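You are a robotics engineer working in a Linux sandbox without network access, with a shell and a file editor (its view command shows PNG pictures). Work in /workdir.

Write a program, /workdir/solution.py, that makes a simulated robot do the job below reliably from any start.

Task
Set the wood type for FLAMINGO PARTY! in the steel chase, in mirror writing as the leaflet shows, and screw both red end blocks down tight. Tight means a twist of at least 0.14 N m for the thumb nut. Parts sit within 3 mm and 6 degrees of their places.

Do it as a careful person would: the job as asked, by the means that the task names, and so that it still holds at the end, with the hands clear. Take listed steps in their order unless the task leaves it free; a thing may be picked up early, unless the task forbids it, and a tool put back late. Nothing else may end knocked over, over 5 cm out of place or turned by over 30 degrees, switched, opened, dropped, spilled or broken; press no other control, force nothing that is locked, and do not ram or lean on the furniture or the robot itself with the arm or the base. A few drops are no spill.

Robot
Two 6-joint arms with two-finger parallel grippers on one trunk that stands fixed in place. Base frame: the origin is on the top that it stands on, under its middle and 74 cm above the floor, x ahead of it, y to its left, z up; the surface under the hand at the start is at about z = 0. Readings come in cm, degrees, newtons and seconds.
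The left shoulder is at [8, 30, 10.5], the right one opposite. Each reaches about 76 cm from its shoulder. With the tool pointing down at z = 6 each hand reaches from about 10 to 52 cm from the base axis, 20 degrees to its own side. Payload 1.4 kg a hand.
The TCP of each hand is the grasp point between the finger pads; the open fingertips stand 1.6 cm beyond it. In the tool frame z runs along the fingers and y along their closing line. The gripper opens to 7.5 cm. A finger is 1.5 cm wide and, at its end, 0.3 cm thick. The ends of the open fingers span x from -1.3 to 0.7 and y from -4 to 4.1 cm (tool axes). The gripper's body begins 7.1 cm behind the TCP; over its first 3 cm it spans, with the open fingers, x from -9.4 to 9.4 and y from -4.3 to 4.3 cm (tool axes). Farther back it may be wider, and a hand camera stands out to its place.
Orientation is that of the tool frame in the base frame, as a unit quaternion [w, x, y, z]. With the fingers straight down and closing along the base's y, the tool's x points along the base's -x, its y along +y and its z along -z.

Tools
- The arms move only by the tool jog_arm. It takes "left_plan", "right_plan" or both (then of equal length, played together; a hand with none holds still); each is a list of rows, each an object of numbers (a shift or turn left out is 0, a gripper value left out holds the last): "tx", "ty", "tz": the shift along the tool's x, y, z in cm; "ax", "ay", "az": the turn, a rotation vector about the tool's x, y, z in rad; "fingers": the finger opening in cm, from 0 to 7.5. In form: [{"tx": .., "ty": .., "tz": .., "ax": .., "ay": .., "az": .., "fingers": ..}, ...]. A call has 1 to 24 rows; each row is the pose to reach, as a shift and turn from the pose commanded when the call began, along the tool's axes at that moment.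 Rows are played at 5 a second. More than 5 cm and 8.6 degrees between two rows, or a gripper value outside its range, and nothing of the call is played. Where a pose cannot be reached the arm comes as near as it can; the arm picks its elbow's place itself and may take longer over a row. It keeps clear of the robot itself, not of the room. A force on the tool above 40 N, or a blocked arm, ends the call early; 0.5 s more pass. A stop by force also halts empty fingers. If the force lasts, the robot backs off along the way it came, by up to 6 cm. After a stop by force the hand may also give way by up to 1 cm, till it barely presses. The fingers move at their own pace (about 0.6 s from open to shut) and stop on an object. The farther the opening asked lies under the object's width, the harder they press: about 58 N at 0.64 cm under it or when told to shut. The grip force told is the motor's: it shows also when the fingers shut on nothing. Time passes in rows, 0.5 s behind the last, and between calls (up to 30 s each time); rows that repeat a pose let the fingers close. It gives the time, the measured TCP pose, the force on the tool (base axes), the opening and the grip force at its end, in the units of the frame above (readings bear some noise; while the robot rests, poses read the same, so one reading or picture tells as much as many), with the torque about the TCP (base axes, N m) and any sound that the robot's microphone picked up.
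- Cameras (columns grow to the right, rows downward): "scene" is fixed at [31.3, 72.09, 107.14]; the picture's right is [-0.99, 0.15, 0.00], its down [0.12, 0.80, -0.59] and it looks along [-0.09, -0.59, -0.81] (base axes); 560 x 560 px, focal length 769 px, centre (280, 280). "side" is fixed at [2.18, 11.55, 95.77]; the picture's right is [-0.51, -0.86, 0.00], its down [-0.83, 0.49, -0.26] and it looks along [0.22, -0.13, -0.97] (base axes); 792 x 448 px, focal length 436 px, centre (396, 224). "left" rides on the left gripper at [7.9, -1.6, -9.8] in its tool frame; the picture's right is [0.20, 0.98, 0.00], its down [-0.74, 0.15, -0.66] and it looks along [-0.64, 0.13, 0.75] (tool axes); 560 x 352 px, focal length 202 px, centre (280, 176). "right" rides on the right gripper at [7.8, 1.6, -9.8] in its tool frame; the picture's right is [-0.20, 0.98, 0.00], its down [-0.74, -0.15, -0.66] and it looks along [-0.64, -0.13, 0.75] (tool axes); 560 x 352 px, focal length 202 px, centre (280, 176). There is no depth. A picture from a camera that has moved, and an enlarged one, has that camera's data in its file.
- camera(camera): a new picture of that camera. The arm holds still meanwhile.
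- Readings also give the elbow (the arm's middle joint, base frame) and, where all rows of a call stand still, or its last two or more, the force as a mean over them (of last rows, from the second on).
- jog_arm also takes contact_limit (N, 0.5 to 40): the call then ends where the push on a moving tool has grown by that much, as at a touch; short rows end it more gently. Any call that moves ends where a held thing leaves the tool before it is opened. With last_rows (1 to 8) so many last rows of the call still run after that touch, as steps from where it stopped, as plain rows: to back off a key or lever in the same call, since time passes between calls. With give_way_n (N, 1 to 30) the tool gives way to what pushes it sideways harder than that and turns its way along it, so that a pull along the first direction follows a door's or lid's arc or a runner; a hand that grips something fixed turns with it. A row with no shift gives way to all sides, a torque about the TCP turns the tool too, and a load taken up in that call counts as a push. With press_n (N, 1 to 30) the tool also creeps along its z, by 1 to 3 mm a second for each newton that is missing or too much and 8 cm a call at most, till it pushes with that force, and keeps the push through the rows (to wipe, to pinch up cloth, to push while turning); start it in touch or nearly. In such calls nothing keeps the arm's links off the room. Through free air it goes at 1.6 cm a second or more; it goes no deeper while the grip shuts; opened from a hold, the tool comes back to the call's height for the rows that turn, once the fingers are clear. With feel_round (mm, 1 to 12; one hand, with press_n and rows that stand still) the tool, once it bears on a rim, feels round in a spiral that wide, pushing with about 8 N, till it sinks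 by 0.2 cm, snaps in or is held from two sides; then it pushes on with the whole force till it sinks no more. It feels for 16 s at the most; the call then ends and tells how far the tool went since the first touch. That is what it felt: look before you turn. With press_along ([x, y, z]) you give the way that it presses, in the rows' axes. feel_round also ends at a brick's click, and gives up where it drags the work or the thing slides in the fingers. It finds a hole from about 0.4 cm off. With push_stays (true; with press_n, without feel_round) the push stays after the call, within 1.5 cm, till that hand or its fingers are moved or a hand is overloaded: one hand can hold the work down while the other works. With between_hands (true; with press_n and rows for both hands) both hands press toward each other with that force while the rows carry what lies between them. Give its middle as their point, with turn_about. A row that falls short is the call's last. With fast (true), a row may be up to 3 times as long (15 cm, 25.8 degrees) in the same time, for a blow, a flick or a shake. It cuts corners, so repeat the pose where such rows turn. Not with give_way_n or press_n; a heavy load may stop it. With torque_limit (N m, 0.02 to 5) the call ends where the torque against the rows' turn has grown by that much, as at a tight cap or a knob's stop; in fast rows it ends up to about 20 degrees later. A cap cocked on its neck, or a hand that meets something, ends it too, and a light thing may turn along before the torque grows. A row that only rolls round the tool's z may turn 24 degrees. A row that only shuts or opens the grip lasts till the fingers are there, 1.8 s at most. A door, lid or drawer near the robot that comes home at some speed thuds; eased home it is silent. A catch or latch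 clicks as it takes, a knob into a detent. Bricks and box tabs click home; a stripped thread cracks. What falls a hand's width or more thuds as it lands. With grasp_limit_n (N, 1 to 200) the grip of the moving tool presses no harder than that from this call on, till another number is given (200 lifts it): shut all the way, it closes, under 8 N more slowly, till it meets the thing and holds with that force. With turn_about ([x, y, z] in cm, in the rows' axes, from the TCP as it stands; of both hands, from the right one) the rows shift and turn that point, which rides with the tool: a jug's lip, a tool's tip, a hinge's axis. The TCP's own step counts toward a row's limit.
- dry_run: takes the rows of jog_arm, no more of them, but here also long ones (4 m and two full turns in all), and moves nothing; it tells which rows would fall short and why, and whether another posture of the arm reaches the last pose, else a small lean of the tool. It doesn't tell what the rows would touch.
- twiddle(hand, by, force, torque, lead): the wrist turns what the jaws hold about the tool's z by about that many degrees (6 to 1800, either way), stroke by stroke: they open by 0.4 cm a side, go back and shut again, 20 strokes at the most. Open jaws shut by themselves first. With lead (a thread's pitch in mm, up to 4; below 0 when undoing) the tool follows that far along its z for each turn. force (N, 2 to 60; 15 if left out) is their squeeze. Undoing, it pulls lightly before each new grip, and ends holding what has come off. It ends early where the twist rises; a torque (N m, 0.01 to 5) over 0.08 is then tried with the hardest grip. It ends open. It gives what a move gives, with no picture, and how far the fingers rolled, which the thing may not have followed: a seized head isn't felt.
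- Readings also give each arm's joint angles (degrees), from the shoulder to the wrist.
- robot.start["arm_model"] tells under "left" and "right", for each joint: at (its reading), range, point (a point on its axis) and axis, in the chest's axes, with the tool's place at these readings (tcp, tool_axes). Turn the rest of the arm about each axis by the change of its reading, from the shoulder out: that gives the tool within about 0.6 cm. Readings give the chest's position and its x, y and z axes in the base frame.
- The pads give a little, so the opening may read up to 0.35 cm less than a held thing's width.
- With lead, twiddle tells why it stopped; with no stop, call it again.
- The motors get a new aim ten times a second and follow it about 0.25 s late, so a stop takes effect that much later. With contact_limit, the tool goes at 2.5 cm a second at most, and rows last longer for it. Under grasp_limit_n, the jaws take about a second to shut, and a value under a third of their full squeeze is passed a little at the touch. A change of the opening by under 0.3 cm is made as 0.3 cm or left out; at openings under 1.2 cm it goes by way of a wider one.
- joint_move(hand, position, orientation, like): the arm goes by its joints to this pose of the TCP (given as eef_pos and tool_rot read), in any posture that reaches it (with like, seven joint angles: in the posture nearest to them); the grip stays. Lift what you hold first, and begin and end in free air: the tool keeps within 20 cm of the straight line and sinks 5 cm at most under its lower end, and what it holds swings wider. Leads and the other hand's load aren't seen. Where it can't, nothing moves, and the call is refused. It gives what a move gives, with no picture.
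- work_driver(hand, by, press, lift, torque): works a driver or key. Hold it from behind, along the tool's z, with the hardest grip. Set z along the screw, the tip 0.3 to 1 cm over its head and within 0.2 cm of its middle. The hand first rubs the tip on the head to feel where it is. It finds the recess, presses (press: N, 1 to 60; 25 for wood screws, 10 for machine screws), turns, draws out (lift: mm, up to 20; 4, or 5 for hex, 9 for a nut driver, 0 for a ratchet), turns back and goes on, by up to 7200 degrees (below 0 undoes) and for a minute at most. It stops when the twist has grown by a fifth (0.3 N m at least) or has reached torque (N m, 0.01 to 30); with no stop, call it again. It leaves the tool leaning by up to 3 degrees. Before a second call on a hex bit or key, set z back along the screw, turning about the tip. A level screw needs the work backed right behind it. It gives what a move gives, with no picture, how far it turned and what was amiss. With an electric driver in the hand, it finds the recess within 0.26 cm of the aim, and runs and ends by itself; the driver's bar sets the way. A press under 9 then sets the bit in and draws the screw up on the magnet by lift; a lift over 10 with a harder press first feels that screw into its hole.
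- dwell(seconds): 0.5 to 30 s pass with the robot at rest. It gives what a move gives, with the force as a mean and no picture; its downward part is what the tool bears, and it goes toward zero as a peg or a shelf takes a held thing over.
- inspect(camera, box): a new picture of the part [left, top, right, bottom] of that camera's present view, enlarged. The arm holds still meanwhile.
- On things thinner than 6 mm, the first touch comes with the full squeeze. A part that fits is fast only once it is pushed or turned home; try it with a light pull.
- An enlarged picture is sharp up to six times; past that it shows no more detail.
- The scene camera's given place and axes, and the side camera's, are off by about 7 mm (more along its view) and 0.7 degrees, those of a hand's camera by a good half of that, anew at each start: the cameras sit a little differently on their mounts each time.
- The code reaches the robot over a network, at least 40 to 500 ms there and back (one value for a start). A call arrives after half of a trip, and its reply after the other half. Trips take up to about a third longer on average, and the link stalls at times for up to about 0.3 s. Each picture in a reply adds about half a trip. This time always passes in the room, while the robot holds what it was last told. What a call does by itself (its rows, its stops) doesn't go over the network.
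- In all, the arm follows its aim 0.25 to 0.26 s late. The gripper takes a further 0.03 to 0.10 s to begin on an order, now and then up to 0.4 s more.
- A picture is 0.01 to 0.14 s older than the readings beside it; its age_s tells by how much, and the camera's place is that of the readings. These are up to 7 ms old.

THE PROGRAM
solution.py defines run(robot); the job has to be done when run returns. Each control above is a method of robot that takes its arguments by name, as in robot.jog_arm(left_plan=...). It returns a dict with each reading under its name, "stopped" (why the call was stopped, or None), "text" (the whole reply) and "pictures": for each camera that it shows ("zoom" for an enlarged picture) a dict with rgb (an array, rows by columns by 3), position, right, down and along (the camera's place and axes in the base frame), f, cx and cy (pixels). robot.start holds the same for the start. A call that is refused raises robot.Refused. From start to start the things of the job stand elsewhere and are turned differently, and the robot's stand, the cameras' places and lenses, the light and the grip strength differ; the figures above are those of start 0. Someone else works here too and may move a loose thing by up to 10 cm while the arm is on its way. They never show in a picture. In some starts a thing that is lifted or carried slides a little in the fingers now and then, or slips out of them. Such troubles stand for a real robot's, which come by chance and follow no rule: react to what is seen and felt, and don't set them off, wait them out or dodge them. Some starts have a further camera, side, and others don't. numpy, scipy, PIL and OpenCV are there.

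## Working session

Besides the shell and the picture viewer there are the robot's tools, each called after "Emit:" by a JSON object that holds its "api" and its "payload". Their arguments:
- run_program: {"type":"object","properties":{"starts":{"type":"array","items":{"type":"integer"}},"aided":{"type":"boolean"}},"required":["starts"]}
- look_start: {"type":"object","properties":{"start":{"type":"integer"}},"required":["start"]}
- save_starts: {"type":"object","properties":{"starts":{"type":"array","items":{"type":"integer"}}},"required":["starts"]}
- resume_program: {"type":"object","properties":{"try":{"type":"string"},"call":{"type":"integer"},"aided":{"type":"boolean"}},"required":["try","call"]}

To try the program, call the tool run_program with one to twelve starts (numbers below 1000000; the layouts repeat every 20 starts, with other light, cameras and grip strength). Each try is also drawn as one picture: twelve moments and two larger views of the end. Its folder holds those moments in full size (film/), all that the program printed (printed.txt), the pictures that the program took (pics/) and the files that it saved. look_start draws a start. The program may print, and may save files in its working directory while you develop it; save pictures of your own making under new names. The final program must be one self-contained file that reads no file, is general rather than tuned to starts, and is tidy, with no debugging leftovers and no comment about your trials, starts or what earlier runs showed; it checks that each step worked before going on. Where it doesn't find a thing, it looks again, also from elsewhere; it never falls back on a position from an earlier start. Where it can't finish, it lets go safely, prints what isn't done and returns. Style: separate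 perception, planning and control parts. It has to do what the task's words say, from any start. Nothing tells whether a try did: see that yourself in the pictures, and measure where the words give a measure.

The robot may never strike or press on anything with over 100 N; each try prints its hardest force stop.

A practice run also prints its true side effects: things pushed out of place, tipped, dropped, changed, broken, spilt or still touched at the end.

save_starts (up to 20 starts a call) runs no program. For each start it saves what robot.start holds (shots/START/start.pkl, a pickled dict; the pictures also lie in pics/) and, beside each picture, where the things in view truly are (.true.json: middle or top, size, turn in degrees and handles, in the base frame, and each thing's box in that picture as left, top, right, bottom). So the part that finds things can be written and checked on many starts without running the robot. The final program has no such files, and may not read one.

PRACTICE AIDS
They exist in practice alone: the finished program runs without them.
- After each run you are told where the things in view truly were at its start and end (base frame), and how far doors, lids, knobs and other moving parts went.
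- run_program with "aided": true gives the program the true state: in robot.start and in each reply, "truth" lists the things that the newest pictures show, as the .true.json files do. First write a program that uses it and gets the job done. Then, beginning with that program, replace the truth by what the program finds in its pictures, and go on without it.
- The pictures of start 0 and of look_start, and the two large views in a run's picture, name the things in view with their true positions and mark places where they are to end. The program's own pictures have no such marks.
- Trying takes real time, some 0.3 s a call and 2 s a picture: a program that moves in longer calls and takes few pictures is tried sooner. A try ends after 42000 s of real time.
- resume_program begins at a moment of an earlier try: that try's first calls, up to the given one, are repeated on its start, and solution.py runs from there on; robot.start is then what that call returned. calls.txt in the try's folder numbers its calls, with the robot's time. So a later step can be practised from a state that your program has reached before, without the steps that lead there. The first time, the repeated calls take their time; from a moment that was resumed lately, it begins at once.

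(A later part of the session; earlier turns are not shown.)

```bash
cd /workdir/dev; cat src/p4.py
```

```text
# ======================================================================================
# Control: one arm, and its camera
# ======================================================================================

class Interrupted(Exception):
    """A step didn't go as planned; looking again and starting it anew may help."""


class GiveUp(Exception):
    """The job can't be taken any further."""


class Hand:
    """Moves one arm to poses in the world, and makes up for the friction in its joints."""
    FRICTION_LAG = np.array([0.2, 0.5, 0.4, 0.3, 0.25, 0.25])
    ROLL_FRICTION = 0.04    # N m

    def __init__(self, robot, side, base):
        self.robot, self.side = robot, side
        self.kinematics = Kinematics(robot.start, side)
        self.model = Calibration(self.kinematics, told_pose(robot.start['pictures'][side]), base)
        self.read(robot.start)
        self.aim = self.joints          # the posture last commanded
        self.bias = np.zeros(6)         # what the aim has to lead by, besides friction
        self.aim_known = True
        self.parked = False

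    def read(self, reply):
        w, x, y, z = reply[f'{self.side}_tool_rot']
        told = frame(Rotation.from_quat([x, y, z, w]).as_matrix(), reply[f'{self.side}_eef_pos'])
        coarse = np.array(reply[f'{self.side}_joint angles'], float)[Kinematics.JOINTS]
        self.joints = self.kinematics.inverse(told[None], coarse)[0][0]
        self.width = reply[f'{self.side}_width']
        self.force = np.array(reply[f'{self.side}_wrist_force'])

    @property
    def pose(self):
        return self.model.tool(self.joints)

    def rows(self, aims, fingers=None):
        steps = [log6(inv(self.kinematics.tool(self.aim)) @ pose)
                 for pose in self.kinematics.tool(np.asarray(aims))]
        grip = {} if fingers is None else {'fingers': float(np.clip(fingers, 0, 7.5))}
        return [dict(zip(('tx', 'ty', 'tz', 'ax', 'ay', 'az'), map(float, step)), **grip) for step in steps]

    def call(self, aims, fingers=None, **options):
        """One call of the robot. Gives its reply, with 'stopped' set also where it fell short."""
        self.parked = False
        reply = self.robot.jog_arm(**{f'{self.side}_plan': self.rows(aims, fingers)}, **options)
        self.read(reply)
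        short = next((key for key in reply if 'out of reach' in key), None)
        reply = {**reply, 'stopped': reply['stopped'] or short}
        self.aim = aims[-1]
        if 'is now the measured one' in (reply['stopped'] or ''):
            self.aim, self.aim_known = self.joints, True
        elif reply['stopped'] or 'press_n' in options:
            self.lose_aim()
        return reply

    def lose_aim(self):
        """After the robot has moved its aim by itself, that is known only roughly."""
        self.aim, self.aim_known = self.joints + self.bias, False

    def regain_aim(self):
        """In free air: names the present posture outright, so that the aim is known again."""
        pose = self.kinematics.tool(self.joints)
        x, y, z, w = Rotation.from_matrix(pose[:3, :3]).as_quat().tolist()
        try:
            reply = self.robot.joint_move(hand=self.side, position=pose[:3, 3].tolist(), orientation=[w, x, y, z],
                                          like=np.insert(self.joints, 2, 0).tolist())
        except self.robot.Refused:
            return
        self.aim, self.aim_known, self.bias = self.joints, True, np.zeros(6)
        self.read(reply)

    def lead_through(self, postures):
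        """Aims for these postures, in which each joint leads by its friction, a row apart."""
        aims, before = [], self.joints
        last, lead = self.aim, np.clip(self.aim - self.bias - self.joints, -self.FRICTION_LAG, self.FRICTION_LAG)
        for posture in postures:
            moving = np.abs(posture - before) > 0.06
            lead = np.where(moving, self.FRICTION_LAG * np.sign(posture - before), lead)
            before = np.where(moving, posture, before)
            aim = np.clip(posture + lead + self.bias, *(self.kinematics.limits + (0.5, -0.5)).T)
            a, b = self.kinematics.tool(np.array([last, aim]))
            parts = int(np.ceil(max(distance(a, b) / 4.8, angle_between(a, b) / 8.3, 0.1)))
            aims += list(np.linspace(last, aim, parts + 1)[1:])
            last = aim
        return aims

    def play(self, postures, fingers=None, **options):
        aims = self.lead_through(postures)
        for first in range(0, len(aims), 24):
            reply = self.call(aims[first:first + 24], fingers, **options)
            if reply['stopped']:
                raise Interrupted(f"the {self.side} arm was stopped: {reply['stopped']}")

    def postures(self, legs):
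        """Joint angles along straight legs, each given as its end pose and its number of rows."""
        poses, start = [], self.pose
        for end, count in legs:
            step = log6(inv(start) @ end)
            poses += [start @ exp6(step * share) for share in np.arange(1, count + 1) / count]
            start = end
        postures, room = self.model.joints_for(poses, self.joints)
        if room.min() < -3:
            raise Interrupted(f'the {self.side} arm would meet its limits')
        return postures

    def glide(self, *legs, fingers=None):
        self.play(self.postures(legs), fingers)

    def settle(self, goal, tolerance, tries=4):
        """Corrects the aim in free air till the TCP is that near a pose."""
        for _ in range(tries):
            if distance(self.pose, goal) < tolerance and angle_between(self.pose, goal) < 1.2:
                return True
            lag = self.aim - self.bias - self.joints
            self.bias = np.clip(self.bias + lag - np.clip(lag, -self.FRICTION_LAG, self.FRICTION_LAG), -2, 2)
            self.glide((goal, 2))
        return distance(self.pose, goal) < tolerance

    def travel(self, goal, fingers=None):
        """Swings over to a pose, nowhere lower than on the straight way."""
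        if not self.aim_known:
            self.regain_aim()
        (end,), (room,) = self.model.joints_for([goal])
        if room < 0:
            raise Interrupted(f"the {self.side} arm can't get there")
        count = int(max(distance(self.pose, goal) / 3.8, np.abs(end - self.joints).max() / 7.5)) + 1
        shares = np.r_[np.arange(1, count) / count, 1 - 0.35 / count, 1 - 0.08 / count, 1]
        postures = self.joints + np.outer(shares, end - self.joints)
        poses = self.model.tool(postures)
        poses[:, 2, 3] = np.maximum(poses[:, 2, 3], self.pose[2, 3] + shares * (goal[2, 3] - self.pose[2, 3]))
        raised, room = self.model.joints_for(poses)
        usable = (room > 0) & (np.abs(raised - postures).max(1) < 30)
        self.play(np.where(usable[:, None], raised, postures), fingers)

    def rise(self, height=6.4):
        """Takes the TCP straight up to that height, or as near to it as the arm allows."""
        pose = self.pose
        lifts = np.arange(0.5, height - pose[2, 3] + 0.25, 0.5)
        if len(lifts):
            room = self.model.joints_for([shift(z=lift) @ pose for lift in lifts], self.joints)[1]
            lift = lifts[room > 0].max(initial=0)
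            self.glide((shift(z=min(lift, 0.8)) @ pose, 1), (shift(z=lift) @ pose, 1 + int(lift / 2)))

    def can_reach(self, *poses):
        """Asks the robot, which knows its own body, whether the arm can take these poses."""
        postures, room = self.model.joints_for(poses)
        if room.min() < 0:
            return False
        way = np.linspace(self.joints, postures[0], 7)[1:-1]
        reply = self.robot.dry_run(**{f'{self.side}_plan': self.rows([*way, *postures])})
        return not any('fall short' in key for key in reply)

    def relax(self):
        """Takes the push off whatever the hand touches."""
        self.call([self.joints + self.bias])

    def grip(self, opening):
        self.call([self.aim, self.aim], opening)

    def has(self, span):
        """Whether the fingers are shut on something that wide."""
        return -0.45 < self.width - span < 0.2

    def press_down(self, newtons, *legs):
        """Keeps pushing straight down with that force along these legs."""
        self.play(self.postures(legs), press_n=newtons, press_along=(-self.pose[2, :3]).tolist())

    def feel_for_stud(self):
        """Presses a held part straight down and feels round till its hole takes the stud."""
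        self.call([self.aim] * 2, press_n=8, press_along=(-self.pose[2, :3]).tolist(), feel_round=10)

    def twist(self, degrees, torque):
        """Turns what the fingers hold clockwise. Gives how far it got, and if that torque was met."""
        start = self.pose
        angles = np.linspace(0, -degrees, 2 + int(abs(degrees) / 7.8))[1:]
        postures = self.postures([(turn(Z, angle, start[:3, 3]) @ start, 1) for angle in angles])
        reply = self.call(self.lead_through(postures)[:24], torque_limit=torque)
        slipping_at = reply[f'{self.side}_torque'][2] - self.ROLL_FRICTION
        met = 'torque' in (reply['stopped'] or '') or slipping_at > torque
        return 90 - wrap(yaw_of(self.pose @ inv(start)) + 90), met


class Arms:
    """Both hands, of which only one at a time is out over the bench."""

    def __init__(self, hands, planner):
        self.hands, self.planner = hands, planner
        self.busy_side = None

    def use(self, side):
        self.park(but=side)
        return self.hands[side]

    def park(self, but=None):
        self.busy_side = but
        for side, hand in self.hands.items():
            if side != but and not hand.parked:
                hand.rise()
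                hand.travel(self.planner.parking(side))
                hand.parked = True


class Eyes:
    """Takes pictures and works out where they were taken from."""

    def __init__(self, robot, hands, base):
        self.robot, self.hands, self.base = robot, hands, base
        self.gains = {}
        self.camera = self.wide = None
        self.closeups = []

    def look(self, camera):
        """A new wide view. A hand's view also teaches that hand where it truly is."""
        picture = self.robot.camera(camera=camera)['pictures'][camera]
        return self.take_in(camera, picture)

    def take_in(self, camera, picture):
        told = told_pose(picture)
        if camera in self.hands:
            hand = self.hands[camera]
            hand.joints = hand.kinematics.inverse([told @ inv(hand.model.rough_mount)], hand.joints)[0][0]
            pose, covariance = hand.model.expect(hand.joints)
        else:
            pose, covariance = self.base @ told, np.diag(spread(1.5, 1.0) ** 2)
        view = View(picture, pose)
        gain = colour_gain(view)
        view.gain = self.gains[camera] = self.gains.get(camera, 1.0) if gain is None else gain
        locator = CameraLocator(view, covariance)
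        view.located = locator.locate()
        if view.located and camera in self.hands:
            view.located = hand.model.saw_camera_at(hand.joints, view.pose, locator.information)
            view.pose = hand.model.camera(hand.joints)[0]
        self.camera, self.wide, self.closeups = camera, view, []
        return view

    def closeup(self, point, radius, pixels_per_cm):
        """An enlarged view of a point in the last wide view; one taken before may do."""
        for view in self.closeups:
            if view.shows(point, radius) and view.scale(point) > 0.7 * pixels_per_cm:
                return view
        wide = self.wide
        zoom = np.clip(min(pixels_per_cm, wide.size[1] / 2.2 / radius) / wide.scale(point), 1, 6)
        extent = np.ceil(wide.size / zoom)
        corner = np.round(wide.project(point) - extent / 2).clip(0, wide.size - extent)
        box = [int(value) for value in (*corner, *(corner + extent))]
        picture = self.robot.inspect(camera=self.camera, box=box)['pictures']['zoom']
        self.closeups.append(View(picture, wide.pose, wide.gain))
        return self.closeups[-1]

    def check_fingertips(self, hand):
        """Finds the hand's camera on its mount, by where the last wide view has the fingertips."""
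        x, beyond_pad, z = FINGERTIP_CORNER
        seen = 0
        for sign in (-1, 1):
            corner = np.array([x, sign * (hand.width / 2 + beyond_pad), z])
            view = self.closeup(apply(hand.pose, corner), 2.2, 70)
            pixel = find_fingertip(view, view.project(apply(hand.pose, corner)))
            seen += pixel is not None and hand.model.saw_fingertip(view, corner, pixel)
        return seen == 2
```

```bash
cd /workdir/dev; cat src/p3.py src/p5.py
```

```text
# ======================================================================================
# Planning: grasps, stopovers and viewpoints
# ======================================================================================

CARRY_HEIGHT = 3.5      # underside of a carried part: above set type and studs
ENTRY_TILT = 8          # a block enters its row with one edge first
NUT_OPENING = 2.8
ENTRY_GAP = 0.55        # and this far from its neighbour
FINGERS_DOWN = frame(np.diag([-1.0, 1.0, -1.0]))
HAND_POINTS = np.array([(x, y, z) for xs, ys, zs in (((-4.5, 4.5), (-6, 6), (-7.1,)),      # body
                                                     ((6, 9.8), (-3.5, 3.5), (-8, -12)),   # camera
                                                     ((-13,), (-4, 4), (-15, -24)))        # wrist
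                        for x in xs for y in ys for z in zs])


def seats_in_order():
    """Each part's kind and pose in the chase, in the order of the leaflet's steps."""
    steps = []
    for x, row in zip(ROW_X, ROWS):
        y = ROW_START
        for name in row:
            steps.append((TYPE[name], shift(x, y + TYPE[name].width / 2, CHASE_FLOOR)))
            y += TYPE[name].width
    steps += [(END_BLOCK, shift(x, STUD_Y, CHASE_FLOOR)) for x in ROW_X]
    return steps + [(NUT, shift(x, STUD_Y, CHASE_FLOOR + END_PLATE)) for x in ROW_X]


def finger_points(opening):
    """Points on both fingers' ends. A finger widens upwards on the side away from the camera."""
    return np.array([(x, sign * (opening / 2 + thickness), FINGER_REACH - up)
                     for up in np.arange(0, 2.9, 0.2)
                     for x in np.linspace(-0.6 - up, 0.65, 3 + round(2 * up))
                     for thickness in (0, 0.3 + 0.3 * up) for sign in (-1, 1)])


SHUT_ON_TYPE = finger_points(TYPE_LENGTH)


def reaching(point, heading, lean=0.0):
    """The tool's pose with its fingertips at a point, swung away from its camera by lean."""
    return flat(*point, heading) @ FINGERS_DOWN @ turn(Y, -lean) @ shift(z=-FINGER_REACH)


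def overhang(shape, hold):
    """How far the fingers stand out past a held block's leading face, where a neighbour would be."""
    fingers = apply(inv(hold), SHUT_ON_TYPE)
    return shape.low[1] - fingers[fingers[:, 2] < TYPE_BODY + 0.1, 1].min(initial=9)


def holds(shape):
    """Ways to hold an upright part: its pose in the tool, the span gripped and a cost."""
    if shape is NUT:
        return [(inv(reaching((0, 0, 0.35 + 0.009 * lean), heading, lean)), 2 * NUT_RADIUS, lean / 10)
                for heading in range(-180, 180, 20) for lean in (0, 15, 30, 42)]
    found = []
    middle, height = ((END_FRONT + END_STEP) / 2, 1.05) if shape is END_BLOCK else (0, 1.2)
    for lean in (-25, -12, 0, 10, 20, 30, 40):
        tips = np.array([0, middle, height + 0.005 * abs(lean)])
        for heading, best_lean in ((-90, 20), (90, 5)):
            excess = overhang(shape, inv(reaching(tips, heading, lean))) + 0.15
            if excess < shape.width / 2 + 0.1:
                found.append((inv(reaching(tips + Y * max(excess, 0), heading, lean)), TYPE_LENGTH,
                              abs(lean - best_lean) / 15))
        if shape is not END_BLOCK:
            found += [(inv(reaching(tips, heading, lean)), shape.width, 2 + abs(lean) / 15)
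                      for heading in (0, 180)]
    return found


def squared(hold, shape):
    """A hold as it is once the pads have shut: the part centred and square between them."""
    if shape is NUT:
        aside = np.cross(Y, hold[:3, 2])
        level = frame(np.c_[unit(aside), Y, np.cross(unit(aside), Y)])
    else:
        closing = hold[:3, np.argmax(np.abs(hold[1, :3]))]
        level = exp6(np.r_[0, 0, 0, np.cross(closing * np.sign(closing[1]), Y)]) @ frame(hold[:3, :3])
    grip = apply(inv(hold), Z * 1.2)
    pose = frame(position=Z * 1.2) @ level @ shift(*-grip)
    return shift(y=-apply(pose, shape.middle)[1]) @ pose


def lifted(tool, shape, hold):
    """The tool's pose straight above this one, with a held part high enough to be carried."""
    return shift(z=CARRY_HEIGHT - apply(tool @ hold, shape.corners)[:, 2].min()) @ tool


def room_clearance(points):
    """How far each point is from the leaflet's stand, the tray and the wall."""
    x, y, z = np.moveaxis(points, -1, 0)
    leaflet = np.maximum(0.82 * (WORK_AREA[1, 0] - x) + 0.57 * (z + MAT_THICKNESS), np.abs(y + 3.5) - 23)
    tray = np.maximum.reduce([WORK_AREA[1, 1] - y, z - 6, np.abs(x) - 15])
    return np.minimum.reduce([leaflet, tray, y + 55])


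def part_clearance(points, parts):
    """The least distance from these points to those parts, each taken as a few boxes."""
    least = 9.0
    for part in parts:
        if np.linalg.norm(part.centre[:2] - points[0, :2]) < 12:
            local = apply(inv(part.pose), points)
            for prism in part.shape.prisms:
                beyond = np.maximum(prism.corners.min((0, 1)) - local, local - prism.corners.max((0, 1)))
                least = min(least, (np.linalg.norm(beyond.clip(0), axis=1) + beyond.max(1).clip(None, 0)).min())
    return least


@dataclass
class Grasp:
    side: str
    hold: np.ndarray        # the part's pose in the tool
    tool: np.ndarray
    hover: np.ndarray
    span: float
    opening: float
    cost: float
    direct: bool            # whether the part can go into its seat like this


class Planner:
    """Chooses hands and poses from what is known of the bench. It moves nothing."""

    def __init__(self, bench, models):
        self.bench, self.models = bench, models

    def feasible(self, side, tools):
        """For each tool pose, whether that arm gets there clear of its limits and the room."""
        tools = np.asarray(tools)
        poses = tools.reshape(-1, 4, 4)
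        hand = np.einsum('nij,pj->npi', poses[:, :3, :3], HAND_POINTS) + poses[:, None, :3, 3]
        clear = (room_clearance(hand).min(1) > 0.5) & (hand[..., 2].min(1) > 3)
        return (clear & (self.models[side].joints_for(poses)[1] > 2.5)).reshape(tools.shape[:-2])

    def seats(self, shape, seat):
        """The poses in the world that count as this seat."""
        yaws = range(-180, 180, 20) if shape is NUT else (0, 180) if shape.name in SAME_UPSIDE_DOWN else (0,)
        return [self.bench.chase @ seat @ turn(Z, yaw) for yaw in yaws]

    def suits(self, shape, hold, seat, goal):
        """Whether a part held like this can go to that goal without the fingers in the way."""
        hold = hold @ inv(goal) @ self.bench.chase @ seat
        tool = inv(hold)
        if shape is NUT:
            return tilt_of(tool @ FINGERS_DOWN) < 4 and np.hypot(*tool[:2, 3]) < 0.3 and hold[2, 3] > 1.65
        lowest = apply(tool, SHUT_ON_TYPE)[:, 2].min()
        return (abs(tool[0, 1]) > 0.99 and overhang(shape, hold) < 0.1
                and CHASE_TOP - CHASE_FLOOR - 0.05 < lowest < shape.high[2] - 0.45)

    def goals(self, side, shape, all_holds, seat):
        """For each hold, the poses of the part at which that hand could seat it."""
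        found = [[] for _ in all_holds]
        trials = [(i, goal) for i, hold in enumerate(all_holds) for goal in self.seats(shape, seat)
                  if self.suits(shape, hold, seat, goal)]
        ways = []
        for i, goal in trials:
            tool = goal @ inv(all_holds[i])
            if shape is NUT:
                middle = [turn(Z, angle, goal[:3, 3]) @ tool for angle in (-30, 30)]
            else:
                middle = [shift(z=1.2) @ turn(self.bench.chase[:3, 1], -ENTRY_TILT, goal[:3, 3]) @ tool]
            ways.append([lifted(tool, shape, all_holds[i]), *middle, tool])
        for (i, goal), works in zip(trials, self.feasible(side, ways).all(1) if ways else []):
            if works:
                found[i].append(goal)
        return found

    def goal(self, side, shape, hold, seat):
        """The best pose at which that hand can seat a held part, or None."""
        return min(self.goals(side, shape, [hold], seat)[0], default=None,
                   key=lambda goal: self.awkwardness(side, goal @ inv(hold)))

    def finger_room(self, tool, opening, part):
        fingers = apply(tool, finger_points(opening))
        others = [other for other in self.bench.parts() if other is not part]
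        above_floor = (fingers[:, 2] - self.bench.floor(fingers)).min()
        return min(part_clearance(fingers, others), room_clearance(fingers).min(),
                   9 if above_floor > 0.1 else above_floor - 0.1)

    def grasps(self, part, seat, busy_side=None):
        """All feasible grasps of a loose part, the best first."""
        shape, found = part.shape, []
        options = holds(shape)
        tools = [part.pose @ inv(hold) for hold, _, _ in options]
        ways = [(tool, lifted(tool, shape, hold)) for tool, (hold, _, _) in zip(tools, options)]
        for side in SIDES:
            chosen = np.flatnonzero(self.feasible(side, ways).all(1))
            goals = self.goals(side, shape, [options[i][0] for i in chosen], seat)
            for i, reachable in zip(chosen, goals):
                hold, span, cost = options[i]
                room, opening = max((min(self.finger_room(tools[i], span + 2 * gap, part), gap), span + 2 * gap)
                                    for gap in (0.25, 0.45, 0.7))
                if room < 0.05:
                    continue
                cost += 12 * max(0.45 - room, 0) + 0.5 * (side != busy_side) + 5 * (not reachable)
                cost += self.awkwardness(side, tools[i])
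                found.append(Grasp(side, hold, *ways[i], span, opening, cost, bool(reachable)))
        return sorted(found, key=lambda grasp: grasp.cost)

    def awkwardness(self, side, tool):
        """A small cost for a long reach, and for a camera that isn't on the arm's side of the hand."""
        model = self.models[side]
        away = tool[:2, 3] - apply(model.base, model.kinematics.points[0])[:2]
        reach = np.linalg.norm(away)
        return reach / 40 + max(reach - 44, 0) / 2 + 0.4 * (1 + unit(away) @ unit(tool[:2, 0]))

    def stopovers(self, side, shape, hold, seat, start):
        """Poses on the mat where that hand can leave a held part for a better grasp, best first."""
        target = apply(self.bench.chase, seat[:3, 3])
        places = []
        for x in np.arange(-12, 11, 2.0):
            for y in np.arange(-30, 31, 2.0):
                point = np.array([x, y, 1.0])
                beside_chase = (np.abs(apply(inv(self.bench.chase), point)[:2]) - CHASE_HALF).max()
                room = min(part_clearance(point[None], self.bench.loose), beside_chase) - shape.radius
                if room > 0.8:
                    way = np.linalg.norm(point[:2] - start[:2]) + 1.5 * np.linalg.norm(point - target)
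                    places.append((way + 8 * max(2.2 - room, 0), x, y))
        ranked = sorted((cost + abs(yaw) / 10, x, y, yaw) for cost, x, y in places for yaw in range(-180, 180, 30))
        poses = [flat(x, y, 0, yaw) @ shift(y=-shape.middle[1]) for _, x, y, yaw in ranked]
        tools = [pose @ inv(hold) for pose in poses]
        works = self.feasible(side, [(tool, lifted(tool, shape, hold)) for tool in tools]).all(1)
        poses = [pose for pose, ok in zip(poses, works) if ok]
        for pose in poses[:20] + poses[20::max(1, len(poses) // 25)]:
            if any(grasp.direct for grasp in self.grasps(Part(shape, pose), seat)[:1]):
                yield pose
        yield from poses

    def stroke(self, tips):
        """The hand that best turns a nut with its fingertips there, and its first and last heading."""
        options = []
        for side, model in self.models.items():
            away = tips[:2] - apply(model.base, model.kinematics.points[0])[:2]
            headings = np.degrees(np.arctan2(away[1], away[0])) + np.arange(-100, 101, 5)
            tools = np.array([reaching(tips, heading) for heading in headings])
            works = self.feasible(side, [(tool, shift(z=1.5) @ tool) for tool in tools]).all(1)
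            ends = [(heading, min(self.finger_room(tool, NUT_OPENING, None), 0.4))
                    for heading, tool in zip(headings[works], tools[works])]
            options += [(first - last + 400 * room + 100 * last_room - np.linalg.norm(away), side, first, last)
                        for first, room in ends for last, last_room in ends if 30 <= first - last <= 170]
        return max(options)[1:] if options else None

    def parking(self, side):
        """A pose beyond the mat's end, out of the other arm's way."""
        model = self.models[side]
        shoulder = apply(model.base, model.kinematics.points[0])
        sign = 1 if side == 'left' else -1
        aside = sign * np.clip(39 - sign * shoulder[1], 0, 20)
        heading = np.degrees(np.arcsin(aside / 24))
        return reaching((shoulder[0] + np.sqrt(24 ** 2 - aside ** 2), shoulder[1] + aside, 9.5), heading)

    def viewpoints(self, side, point):
        """Tool poses from which that hand's camera sees a point of the bench, the best first."""
        model = self.models[side]
        away = point[:2] - apply(model.base, model.kinematics.points[0])[:2]
        bearing = np.degrees(np.arctan2(away[1], away[0]))
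        poses = [flat(*point[:2], 0, bearing + swing)
                 @ reaching(((height + 1.6) * -np.tan(np.radians(lean + 15)) + 3.2, 0, height), 0, lean)
                 for swing in (0, -50, 50, -100, 100) for lean in (0, 15, 30, -15) for height in (10, 7)]
        return [pose for pose, ok in zip(poses, self.feasible(side, poses)) if ok]


# ======================================================================================
# Looking around
# ======================================================================================

class Scout:
    """Takes the cameras where they are needed and keeps the bench's model up to date."""
    FIRST_SIGHTS = {'left': ((-8, 25), (3, 22), (2, 6)), 'right': ((-9, -27), (3, -22), (0, -5))}
    MORE_SIGHTS = [(x, y) for y in (0, -14, 14, -28, 28, -42) for x in (-6, 10, -20)]

    def __init__(self, arms, eyes, planner, bench):
        self.arms, self.eyes, self.planner, self.bench = arms, eyes, planner, bench

    def get_bearings(self):
        """Lets each hand learn where it is, over its half of the mat, and finds the chase."""
        for side in SIDES:
            self.eyes.take_in(side, self.eyes.robot.start['pictures'][side])
        for side in SIDES:
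            fingertips_seen = 0
            for sight in self.FIRST_SIGHTS[side]:
                if self.look_at(np.array(sight), [side]) and fingertips_seen < 2:
                    fingertips_seen += self.eyes.check_fingertips(self.arms.hands[side])
        if not self.search(lambda: self.bench.chase is not None, [(-5, 0)]):
            raise GiveUp("the chase can't be found")

    def look_at(self, point, sides=SIDES):
        """Takes a hand's camera over a point and notes what it sees. False if none gets there."""
        options = [(rank + 3 * self.planner.awkwardness(side, pose) + (side != self.arms.busy_side), side, pose)
                   for side in sides for rank, pose in enumerate(self.planner.viewpoints(side, point)[:4])]
        for _, side, pose in sorted(options, key=lambda option: option[0]):
            hand = self.arms.use(side)
            if hand.can_reach(pose):
                hand.rise()
                hand.travel(pose, fingers=7.5)
                self.survey(side, near=point)
                return True
        return False

    def look(self, camera):
        """A new view, which also tells where the chase stands now."""
        view, bench = self.eyes.look(camera), self.bench
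        if camera in SIDES and view.located:
            pose = find_chase(view) if bench.chase is None else fit_chase(view, bench.chase)
            bench.chase = bench.chase if pose is None else pose
        return view

    def survey(self, camera, near=None, but=None):
        """Looks through a camera and brings the list of loose parts up to date.

        Doubtful parts near the given point are made out anew.
        """
        view, bench = self.look(camera), self.bench

        def plain(point):
            return view.shows(point, 1.5) and view.scale(point) > 4.5 and view.elevation(point) > 33

        for part in bench.loose:
            if part is not but and plain(part.centre) and view.located:
                close = near is not None and np.linalg.norm(part.centre[:2] - near[:2]) < 9
                if camera in SIDES and is_gone(view, part) or close and bench.is_doubtful(part):
                    bench.forget(part)
        for colour, shapes in SHAPES_BY_COLOUR.items():
            for point in spots(view, colour, bench.parts())[:10]:
                if plain(point) and all(np.linalg.norm(part.centre[:2] - point[:2]) > 1.2 for part in bench.parts()):
                    part = recognise(self.eyes.closeup(point, shapes[0].radius + 0.6, 32), bench, colour, point)
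                    if part.quality > 0.45:
                        bench.note(part)

    def search(self, found, hints=()):
        """Looks from more and more places, first at the hinted ones, till found() holds."""
        fixed_cameras = [camera for camera in self.eyes.robot.start['pictures'] if camera not in SIDES]
        for sight in [*hints, *fixed_cameras, *self.MORE_SIGHTS]:
            if found():
                break
            if isinstance(sight, str):
                self.arms.park()
                self.survey(sight)
            else:
                self.look_at(np.array(sight))
        return found()

    def find(self, shape, last_seen):
        """Makes sure that a loose part of that kind is known."""
        bench, visited = self.bench, []

        def found():
            while not bench.of_kind(shape):
                unclear = [part for part in bench.loose if part.shape.body == shape.body and bench.is_doubtful(part)
                           and all(np.linalg.norm(part.centre - place) > 2 for place in visited)]
                if not unclear:
                    return False
                visited.append(min(unclear, key=lambda part: abs(part.shape.width - shape.width)).centre)
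                self.look_at(visited[-1])
            return True

        if last_seen is not None and not bench.of_kind(shape):
            self.look_at(last_seen)
        if not self.search(found):
            raise GiveUp(f"the {shape.name} can't be found")
```

```bash
cd /workdir/dev; cat harness.py; cat build.sh; cat e0.py; cat summ.py; cat lib.py; cat ed.py; ls /workdir/runs | tail -20
```

```text
# ---------------------------------------------------------------- development harness
import pickle as _pk, time as _tm, traceback as _tb, types as _ty
np.set_printoptions(precision=2,suppress=True,linewidth=250)
_out=None; _R=None
def _fmt(v):
    if isinstance(v,Part): return f'<{v.shape.name}{"" if v.certain else "?"} q{v.quality:.2f} {_fmt(v.pose)}>'
    if isinstance(v,Shape): return v.name
    if isinstance(v,Grasp): return f'G({v.side} c{v.cost:.1f} d{v.direct:d} o{v.opening:.1f} {_fmt(v.tool)})'
    if isinstance(v,Hand): return v.side
    if isinstance(v,View): return f'V{int(v.located)}'
    if isinstance(v,np.ndarray) and v.shape==(4,4):
        P=v if v[2,2]>0 else v@FINGERS_DOWN
        return '[%.2f %.2f %.2f y%.1f t%.1f]'%(*v[:3,3],yaw_of(P),tilt_of(P))
    if isinstance(v,(tuple,list)): return '('+' '.join(_fmt(x) for x in v[:6])+')'
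    if isinstance(v,float): return f'{v:.2f}'
    if callable(v) or isinstance(v,(Bench,Job,Eyes,Planner,Scout)): return ''
    return str(v)
def LOG(*a):
    if _out: print(f'#{_R.n} t{_R.t:.0f}',*[_fmt(x) for x in a],file=_out,flush=True)
class _Logged:
    def __init__(s,robot):
        s._r=robot; s.start=robot.start; s.Refused=robot.Refused; s.n=0; s.t=0; s.truth=None
        s.f=open('calls.pkl','wb'); _pk.dump(dict(robot.start),s.f)
    def __getattr__(s,name):
        def f(**kw):
            try: r=getattr(s._r,name)(**kw)
            except s.Refused as e:
                _pk.dump((name,kw,str(e)),s.f); s.f.flush(); LOG('REFUSED',name,str(e)[:200]); raise
            s.n+=1; s.t=r.get('t',s.t); s.truth=r.get('truth',s.truth); d=dict(r)
            d['pictures']={k:{**p,'rgb':cv2.imencode('.png',np.ascontiguousarray(p['rgb']),[cv2.IMWRITE_PNG_COMPRESSION,1])[1]} for k,p in r.get('pictures',{}).items()}
            _pk.dump((name,kw,d),s.f); s.f.flush()
            if r.get('stopped') or any('of reach' in k or 'short' in k for k in r) or name=='twiddle' or 'feel_round' in kw or 'torque_limit' in kw or 'sound' in r['text']: LOG('  !',name,r.get('stopped'),{k:v for k,v in r.items() if not k.startswith(('left_','right_','chest','text','pictures','truth','stopped')) and k!='t' and 'allow' not in k},*([r['left_torque'],r['right_torque']] if 'torque_limit' in kw else []))
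            return r
        return f
def _trace(owner,name,args=True,post=None):
    fn=owner[name] if isinstance(owner,dict) else getattr(owner,name,None)
    if fn is None: return
    def w(*a,**k):
        try: r=fn(*a,**k)
        except (Interrupted,GiveUp) as e:
            if not getattr(e,'told',0): e.told=1; LOG(name,'RAISED',repr(e))
            raise
        if post: post(r,*a,**k)
        else: LOG(name,*(a if args else ()),'->',r)
        return r
    if isinstance(owner,dict): owner[name]=w
    else: setattr(owner,name,w)
def _moved(r,h,*legs,**k):
    g=legs[-1][0]; LOG('   glide',h,g,'err',h.pose[:3,3]-g[:3,3],np.degrees(log6(h.pose@inv(g))[3:]).round(1),'F',h.force,'w',h.width)
def _cases():
    f=open('cases.pkl','wb'); G=globals(); of=View.__init__
    def tagged(v,*a):
        of(v,*a); v.n=_R.n
    View.__init__=tagged
    def pack(x):
        if isinstance(x,Shape): return ('shape',x.name)
        if isinstance(x,Part): return ('part',x.shape.name,x.pose,x.quality,x.certain)
        if isinstance(x,Bench): return ('bench',x.chase,[pack(p) for p in x.loose],[(s.name,p) for s,p in x.seated])
        return x
    def hook(n):
        fn=G[n]
        def w(v,*a,**k):
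            A=[pack(x) for x in a]; r=fn(v,*a,**k); _pk.dump((n,v.n,v.pose,v.gain,A,pack(r)),f); f.flush(); return r
        G[n]=w
    for n in ('recognise','identify','fit_held','fit_seated','find_fingertip','fit_chase'): hook(n)
def _install():
    G=globals(); _cases()
    for n in ('recognise','identify','fit_held','fit_seated'): _trace(G,n,False)
    _trace(G,'find_chase',False); _trace(G,'fit_chase',False); _trace(G,'find_fingertip',False)
    _trace(Hand,'glide',post=_moved); _trace(Hand,'travel',post=lambda r,h,g,**k:_moved(r,h,(g,1)))
    _trace(Hand,'grip',post=lambda r,h,o,*n:LOG('   grip',h,o,'w',h.width,h.pose))
    _trace(Eyes,'take_in',post=lambda r,e,c,p:LOG('  look',c,r,*([e.hands[c].pose] if c in e.hands else [])))
    _trace(Eyes,'check_fingertips',post=lambda r,e,h:LOG('fingertips',r,h.model.state[20:23],np.degrees(h.model.state[23:])))
    for n in ('choose_grasp','fetch','put_aside','install','report','bring_to_seat','slide_in','thread_on','screw_down','recover')+TRACE: _trace(Job,n)
    for n in ('look_at','find'): _trace(Scout,n)
    for n in ('fetch','bring_to_seat'): _checkpointed(n)
TRACE=()
_SH={s.name:s for v in SHAPES_BY_COLOUR.values() for s in v}
def _plain(o): return {k:v for k,v in o.__dict__.items() if isinstance(v,(np.ndarray,np.generic,float,int,bool,str,type(None)))}
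def _checkpointed(name):
    fn=getattr(Job,name)
    def w(j,*a):
        b=j.bench; l=j.load
        d=dict(hands={s:(_plain(h),_plain(h.model)) for s,h in j.arms.hands.items()},job=_plain(j),arms=_plain(j.arms),gains=j.eyes.gains,chase=b.chase,
          loose=[(p.shape.name,_plain(p)) for p in b.loose],seated=[(s.name,p) for s,p in b.seated],load=l and (l.hand.side,l.shape.name,l.hold,l.span),args=[x.name if isinstance(x,Shape) else x for x in a],name=name)
        with open('ckpt.pkl','ab') as f: _pk.dump((_R.n,d),f)
        LOG('CKPT',name,*a[:1]); return fn(j,*a)
    setattr(Job,name,w)
def resumed(robot,run,n):
    import os
    folder=f'/workdir/runs/{run}/'
    with open(folder+'calls.pkl','rb') as f: robot.start=_pk.load(f)
    robot.f.seek(0); robot.f.truncate(); _pk.dump(robot.start,robot.f)
    with open(folder+'ckpt.pkl','rb') as f:
        while True:
            k,d=_pk.load(f)
            if k==n: break
    j=Job(robot); b=j.bench
    for s,(h,m) in d['hands'].items(): j.arms.hands[s].__dict__.update(h); j.arms.hands[s].model.__dict__.update(m)
    j.__dict__.update(d['job']); j.arms.__dict__.update(d['arms']); j.eyes.gains=d['gains']; b.chase=d['chase']
    b.loose=[Part(_SH[n],**{k:v for k,v in p.items()}) for n,p in d['loose']]; b.seated=[(_SH[n],p) for n,p in d['seated']]
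    l=d['load']; j.load=l and Load(j.arms.hands[l[0]],_SH[l[1]],l[2],l[3])
    return j,d['args'][-1]
_run0=run
def main(robot): return _run0(robot)
def run(robot):
    global _out,_R
    _out=open('trace.txt','w'); _R=_Logged(robot); _install(); t=_tm.process_time()
    try: main(_R)
    except Exception: s=_tb.format_exc(); LOG(s); print(s.strip().split('\n')[-1][:200])
    print('calls',_R.n,'t',_R.t,'cpu',round(_tm.process_time()-t))
#!/bin/bash
# build.sh [experiment.py] | build.sh final
cd /workdir/dev
if [ "$1" = final ]; then cat src/p*.py > ../solution.py; else cat src/p*.py harness.py $1 > ../solution.py; fi
python -m py_compile ../solution.py && wc -l ../solution.py

# short summary of a run's trace: troubles, and the seat measurements
import sys,re,glob
for pat in sys.argv[1:]:
  for d in sorted(glob.glob(f'/workdir/runs/{pat}*')):
    L=open(d+'/trace.txt').read().split('\n'); out=[]
    for l in L:
        n=l.split(' ')[0]
        if 'RAISED' in l or 'REFUSED' in l: out.append(n+' '+re.sub(r'.*(RAISED|REFUSED) ','',l)[:110].replace('Interrupted','I').replace('the ',''))
        elif 'put_aside' in l: out.append(n+' aside')
        elif ' report  felt' in l: out.append(n+' felt z'+l.split()[6])
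        elif ' slide_in' in l and 'False' in l: out.append(n+' slide-fail')
        elif ' thread_on' in l and 'False' in l: out.append(n+' thread-fail')
        elif ' find ' in l or ' look_at' in l and int(n[1:])>50:
            if 'look_at' in l: out.append('@')
        elif '  ! ' in l and 'dry_run' not in l and 'torque' not in l and 'None {}' not in l: out.append(n+' '+l.split('!')[1][:100])
        elif ' install ' in l: out.append('['+l.split()[3][:4]+']')
    print(d.split('/')[-1],' '.join(out),'\n')
import glob,os,pickle,time,json,sys
_d=os.path.dirname(os.path.abspath(__file__))
for _f in sorted(glob.glob(_d+'/src/p*.py')): exec(compile(open(_f).read(),_f,'exec'))
from mont import mont
np.set_printoptions(precision=2,suppress=True,linewidth=200)
def overlay(v,parts,chase=None):
    im=np.clip(v.rgb,0,255).astype(np.uint8).copy()
    for p in parts:
        d=v.draw(p.shape,p.pose); e=(cv2.dilate(d,np.ones((2,2)))!=cv2.erode(d,np.ones((2,2)))); im[e]=(0,255,255)
    if chase is not None:
        for u in v.project(apply(chase,CHASE_POINTS)).clip(-9e3,9e3): cv2.circle(im,(int(u[0]+.5),int(u[1]+.5)),1,(255,0,255),-1)
    return im
def show(p): return f'{p.shape.name} q{p.quality:.2f} e{p.evidence:.1f} {p.pose[:3,3]} yaw {yaw_of(p.pose):.1f} tilt {tilt_of(p.pose):.1f}'
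SH={s.name:s for v in SHAPES_BY_COLOUR.values() for s in v}
def stream(path):
    out=[]
    with open(path,'rb') as f:
        while True:
            try: out.append(pickle.load(f))
            except EOFError: return out
def rundir(r): return r if '/' in r else f'/workdir/runs/{r}'
class Run:
    def __init__(s,r):
        L=stream(rundir(r)+'/calls.pkl'); s.start=L[0]; s.calls=[None]+[c for c in L[1:] if not isinstance(c[2],str)]; s.name=r
        try: s.cases=stream(rundir(r)+'/cases.pkl')
        except FileNotFoundError: s.cases=[]
    def pic(s,n):
        p=dict(list(s.calls[n][2]['pictures'].values())[0]); p['rgb']=cv2.imdecode(p['rgb'],1); return p
    def unpack(s,x):
        if isinstance(x,tuple) and x and isinstance(x[0],str):
            if x[0]=='shape': return SH[x[1]]
            if x[0]=='part': return Part(SH[x[1]],x[2],x[3],0,*x[4:])
            if x[0]=='bench': return Bench(x[1],[s.unpack(p) for p in x[2]],[(SH[n],p) for n,p in x[3]])
        return x
    def get(s,*names):
        for name,n,pose,gain,A,r in s.cases:
            if name in names and n: yield name,n,View(s.pic(n),pose,gain),[s.unpack(a) for a in A],s.unpack(r)

def crop(v,parts,point,r=2.6,size=240):
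    im=overlay(v,parts); z=size/2/r/v.scale(point); o=size/2-z*v.project(point)
    return cv2.warpAffine(im,np.c_[z*np.eye(2),o],(size,size),flags=cv2.INTER_LINEAR)
def sub(f,a,b):
    f='/workdir/dev/src/'+f+'.py'; s=open(f).read(); assert s.count(a)==1,(f,s.count(a),a); open(f,'w').write(s.replace(a,b))
def between(f,a,b,new):
    f='/workdir/dev/src/'+f+'.py'; s=open(f).read(); assert s.count(a)==1,(f,s.count(a),a); i=s.index(a); j=s.index(b,i+1) if b else len(s); open(f,'w').write(s[:i]+new+s[j:])
002_start0
003_start0
004_start0
004_start11
004_start3
005_start0
006_start0
006_start5
007_start2
007_start5
008_start2
009_start2
010_start2
011_start2
012_start2
013_start1
013_start18
013_start3
013_start7
```

```bash
cd /workdir/dev; cat src/p2.py
```

```text
# ======================================================================================
# Arm models: kinematics, and what the cameras teach about the true arms
# ======================================================================================

SIDES = ('left', 'right')
FINGER_REACH = 1.6                      # fingertips beyond the TCP
FINGERTIP_CORNER = (0.62, 0.12, 1.55)   # what the hand's camera sees: x, y beyond the pad, z


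class Kinematics:
    """One arm as its motors see it, in the base frame. Works on many postures at once."""
    JOINTS = [0, 1, 3, 4, 5, 6]

    def __init__(self, start, side):
        model = start['arm_model'][side]
        chest = np.array(start['chest position'], float)
        self.home, self.limits, points, axes = (np.array(model[key], float)[self.JOINTS]
                                                for key in ('at', 'range', 'point', 'axis'))
        self.points, self.axes = points + chest, unit(axes)
        left, _, right = np.linalg.svd(np.array(model['tool_axes'], float).T)
        self.home_tool = frame(left @ right, model['tcp'] + chest)
        self.generators = np.zeros((6, 4, 4))
        for generator, point, axis in zip(self.generators, self.points, self.axes):
            generator[:3] = np.c_[skew(axis), np.cross(point, axis)]

    def forward(self, joints):
        """Tool poses, and the joints' twists as columns."""
        angles = np.radians(joints - self.home)[..., None, None]
        pose = np.broadcast_to(np.eye(4), angles.shape[:-3] + (4, 4))
        twists = []
        for i, generator in enumerate(self.generators):
            axis = pose[..., :3, :3] @ self.axes[i]
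            point = pose[..., :3, :3] @ self.points[i] + pose[..., :3, 3]
            twists.append(np.concatenate([np.cross(point, axis), axis], -1))
            angle = angles[..., i, :, :]
            pose = pose @ (np.eye(4) + np.sin(angle) * generator
                           + (1 - np.cos(angle)) * generator @ generator)
        return pose @ self.home_tool, np.stack(twists, -1)

    def tool(self, joints):
        return self.forward(joints)[0]

    def inverse(self, goals, near=None):
        """Joints for each pose, and how far they stay from their limits (negative: no way)."""
        goals = np.asarray(goals)
        joints = np.tile(self.home if near is None else near, (len(goals), 1))
        if near is None:
            wrists = goals[:, :3, 3] + goals[:, :3, :3] @ apply(inv(self.home_tool), self.points[5])
            bearing = np.degrees(np.arctan2(*(wrists - self.points[0]).T[1::-1]))
            heading = np.degrees(np.arctan2(-goals[:, 0, 1], goals[:, 1, 1]))
            joints[:, 0] = self.axes[0, 2] * bearing
            joints[:, 5] = self.axes[5, 2] * wrap(heading - bearing)
        lever = 15.0
        for _ in range(25):
            poses, twists = self.forward(joints)
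            spin = Rotation.from_matrix(goals[:, :3, :3] @ poses[:, :3, :3].swapaxes(1, 2))
            error = np.c_[goals[:, :3, 3] - poses[:, :3, 3], lever * spin.as_rotvec()]
            if np.abs(error).max() < 1e-3:
                break
            linear = twists[:, :3] + np.cross(twists[:, 3:], poses[:, :3, 3:], axis=1)
            jacobian = np.concatenate([linear, lever * twists[:, 3:]], 1)
            normal = jacobian.swapaxes(1, 2) @ jacobian + 0.2 * np.eye(6)
            step = np.degrees(np.linalg.solve(normal, jacobian.swapaxes(1, 2) @ error[..., None]))
            joints += step[..., 0] / np.maximum(1, np.abs(step).max(1) / 25)
        room = np.minimum(joints - self.limits[:, 0], self.limits[:, 1] - joints).min(1)
        return joints, np.where(np.abs(error).max(1) < 0.02, room, -99.0)


class Calibration:
    """A Kalman filter for where one arm's fingers and camera truly are in the world.

    Its state holds a step of the base's pose, steady offsets and passing play of the joints,
    the sag of shoulder and elbow, and a step of the camera on its mount.
    """
    BASE, OFFSET, PLAY, SAG, MOUNT = (slice(*ends) for ends in
                                      ((0, 6), (6, 12), (12, 18), (18, 20), (20, 26)))
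    PLAY_SIGMA = np.radians(0.13)

    def __init__(self, kinematics, told_camera, base):
        self.kinematics, self.rough_base = kinematics, base
        self.rough_mount = inv(kinematics.home_tool) @ told_camera
        self.state = np.zeros(26)
        self.covariance = np.diag(np.r_[spread((1.5, 1.5, 0.15), (0.1, 0.1, 1.5)),
                                        np.radians([1.8] * 6), [self.PLAY_SIGMA] * 6,
                                        np.radians([1.0] * 2), spread(0.4, 0.45)] ** 2)
        self.last_joints = kinematics.home

    @property
    def base(self):
        return self.rough_base @ exp6(self.state[self.BASE])

    @property
    def mount(self):
        return self.rough_mount @ exp6(self.state[self.MOUNT])

    def loads(self, joints):
        """For each joint, its share of the two sags: how far out the hand hangs from it."""
        tool, twists = self.kinematics.forward(joints)
        sinking = -(twists[..., 2, :] + np.cross(twists[..., 3:, :], tool[..., :3, 3:], axis=-2)[..., 2, :])
        return sinking[..., None] * np.eye(6)[:, 1:3] / 30

    def joint_errors(self, joints):
        return np.degrees(self.state[self.OFFSET] + self.state[self.PLAY]
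                          + self.loads(joints) @ self.state[self.SAG])

    def tool(self, joints):
        return self.base @ self.kinematics.tool(joints + self.joint_errors(joints))

    def joints_for(self, poses, near=None):
        """Motor angles that put the true tool at these poses, and their room to the limits."""
        true, room = self.kinematics.inverse(inv(self.base) @ np.asarray(poses), near)
        joints = true - self.joint_errors(true)
        limits = self.kinematics.limits
        left = np.minimum(joints - limits[:, 0], limits[:, 1] - joints).min(1)
        return joints, np.where(room > -99, left, room)

    def camera(self, joints):
        """The camera's expected pose, and how a step of the state moves it."""
        tool, twists = self.kinematics.forward(joints + self.joint_errors(joints))
        to_camera = adjoint(inv(tool @ self.mount))
        by_joint = to_camera @ twists
        jacobian = np.c_[to_camera, by_joint, by_joint, by_joint @ self.loads(joints), np.eye(6)]
        return self.base @ tool @ self.mount, jacobian

    def expect(self, joints):
        """Lets the play fade over the way since the last look; gives the camera's pose and doubt."""
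        kept = np.ones(26)
        kept[self.PLAY] = np.exp(-np.abs(joints - self.last_joints) / 6 - 0.05)
        self.last_joints = joints
        self.state *= kept
        self.covariance = self.covariance * np.outer(kept, kept) + np.diag(1 - kept ** 2) * self.PLAY_SIGMA ** 2
        pose, jacobian = self.camera(joints)
        return pose, jacobian @ self.covariance @ jacobian.T

    def correct(self, miss, jacobian, noise, gate):
        doubt = np.linalg.inv(jacobian @ self.covariance @ jacobian.T + noise)
        if miss @ doubt @ miss > gate:
            return False
        gain = self.covariance @ jacobian.T @ doubt
        self.state += gain @ miss
        self.covariance -= gain @ jacobian @ self.covariance
        return True

    def saw_camera_at(self, joints, pose, information):
        expected, jacobian = self.camera(joints)
        noise = 4 * np.linalg.inv(information) + np.diag(spread(0.01, 0.03) ** 2)
        return self.correct(log6(inv(expected) @ pose), jacobian, noise, 150)

    def saw_fingertip(self, view, corner, pixel):
        """Takes in the pixel at which a point of the hand, given in the tool frame, was seen."""
        own = Camera(view.size, view.focal, view.centre, self.mount)
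        jacobian = np.zeros((2, 26))
        jacobian[:, self.MOUNT] = -own.pull(np.eye(4), np.array([corner] * 2), np.eye(2)) @ adjoint(own.pose)
        noise = np.eye(2) * (0.03 * own.scale(corner)) ** 2
        return self.correct(pixel - own.project(corner), jacobian, noise, 16)
```

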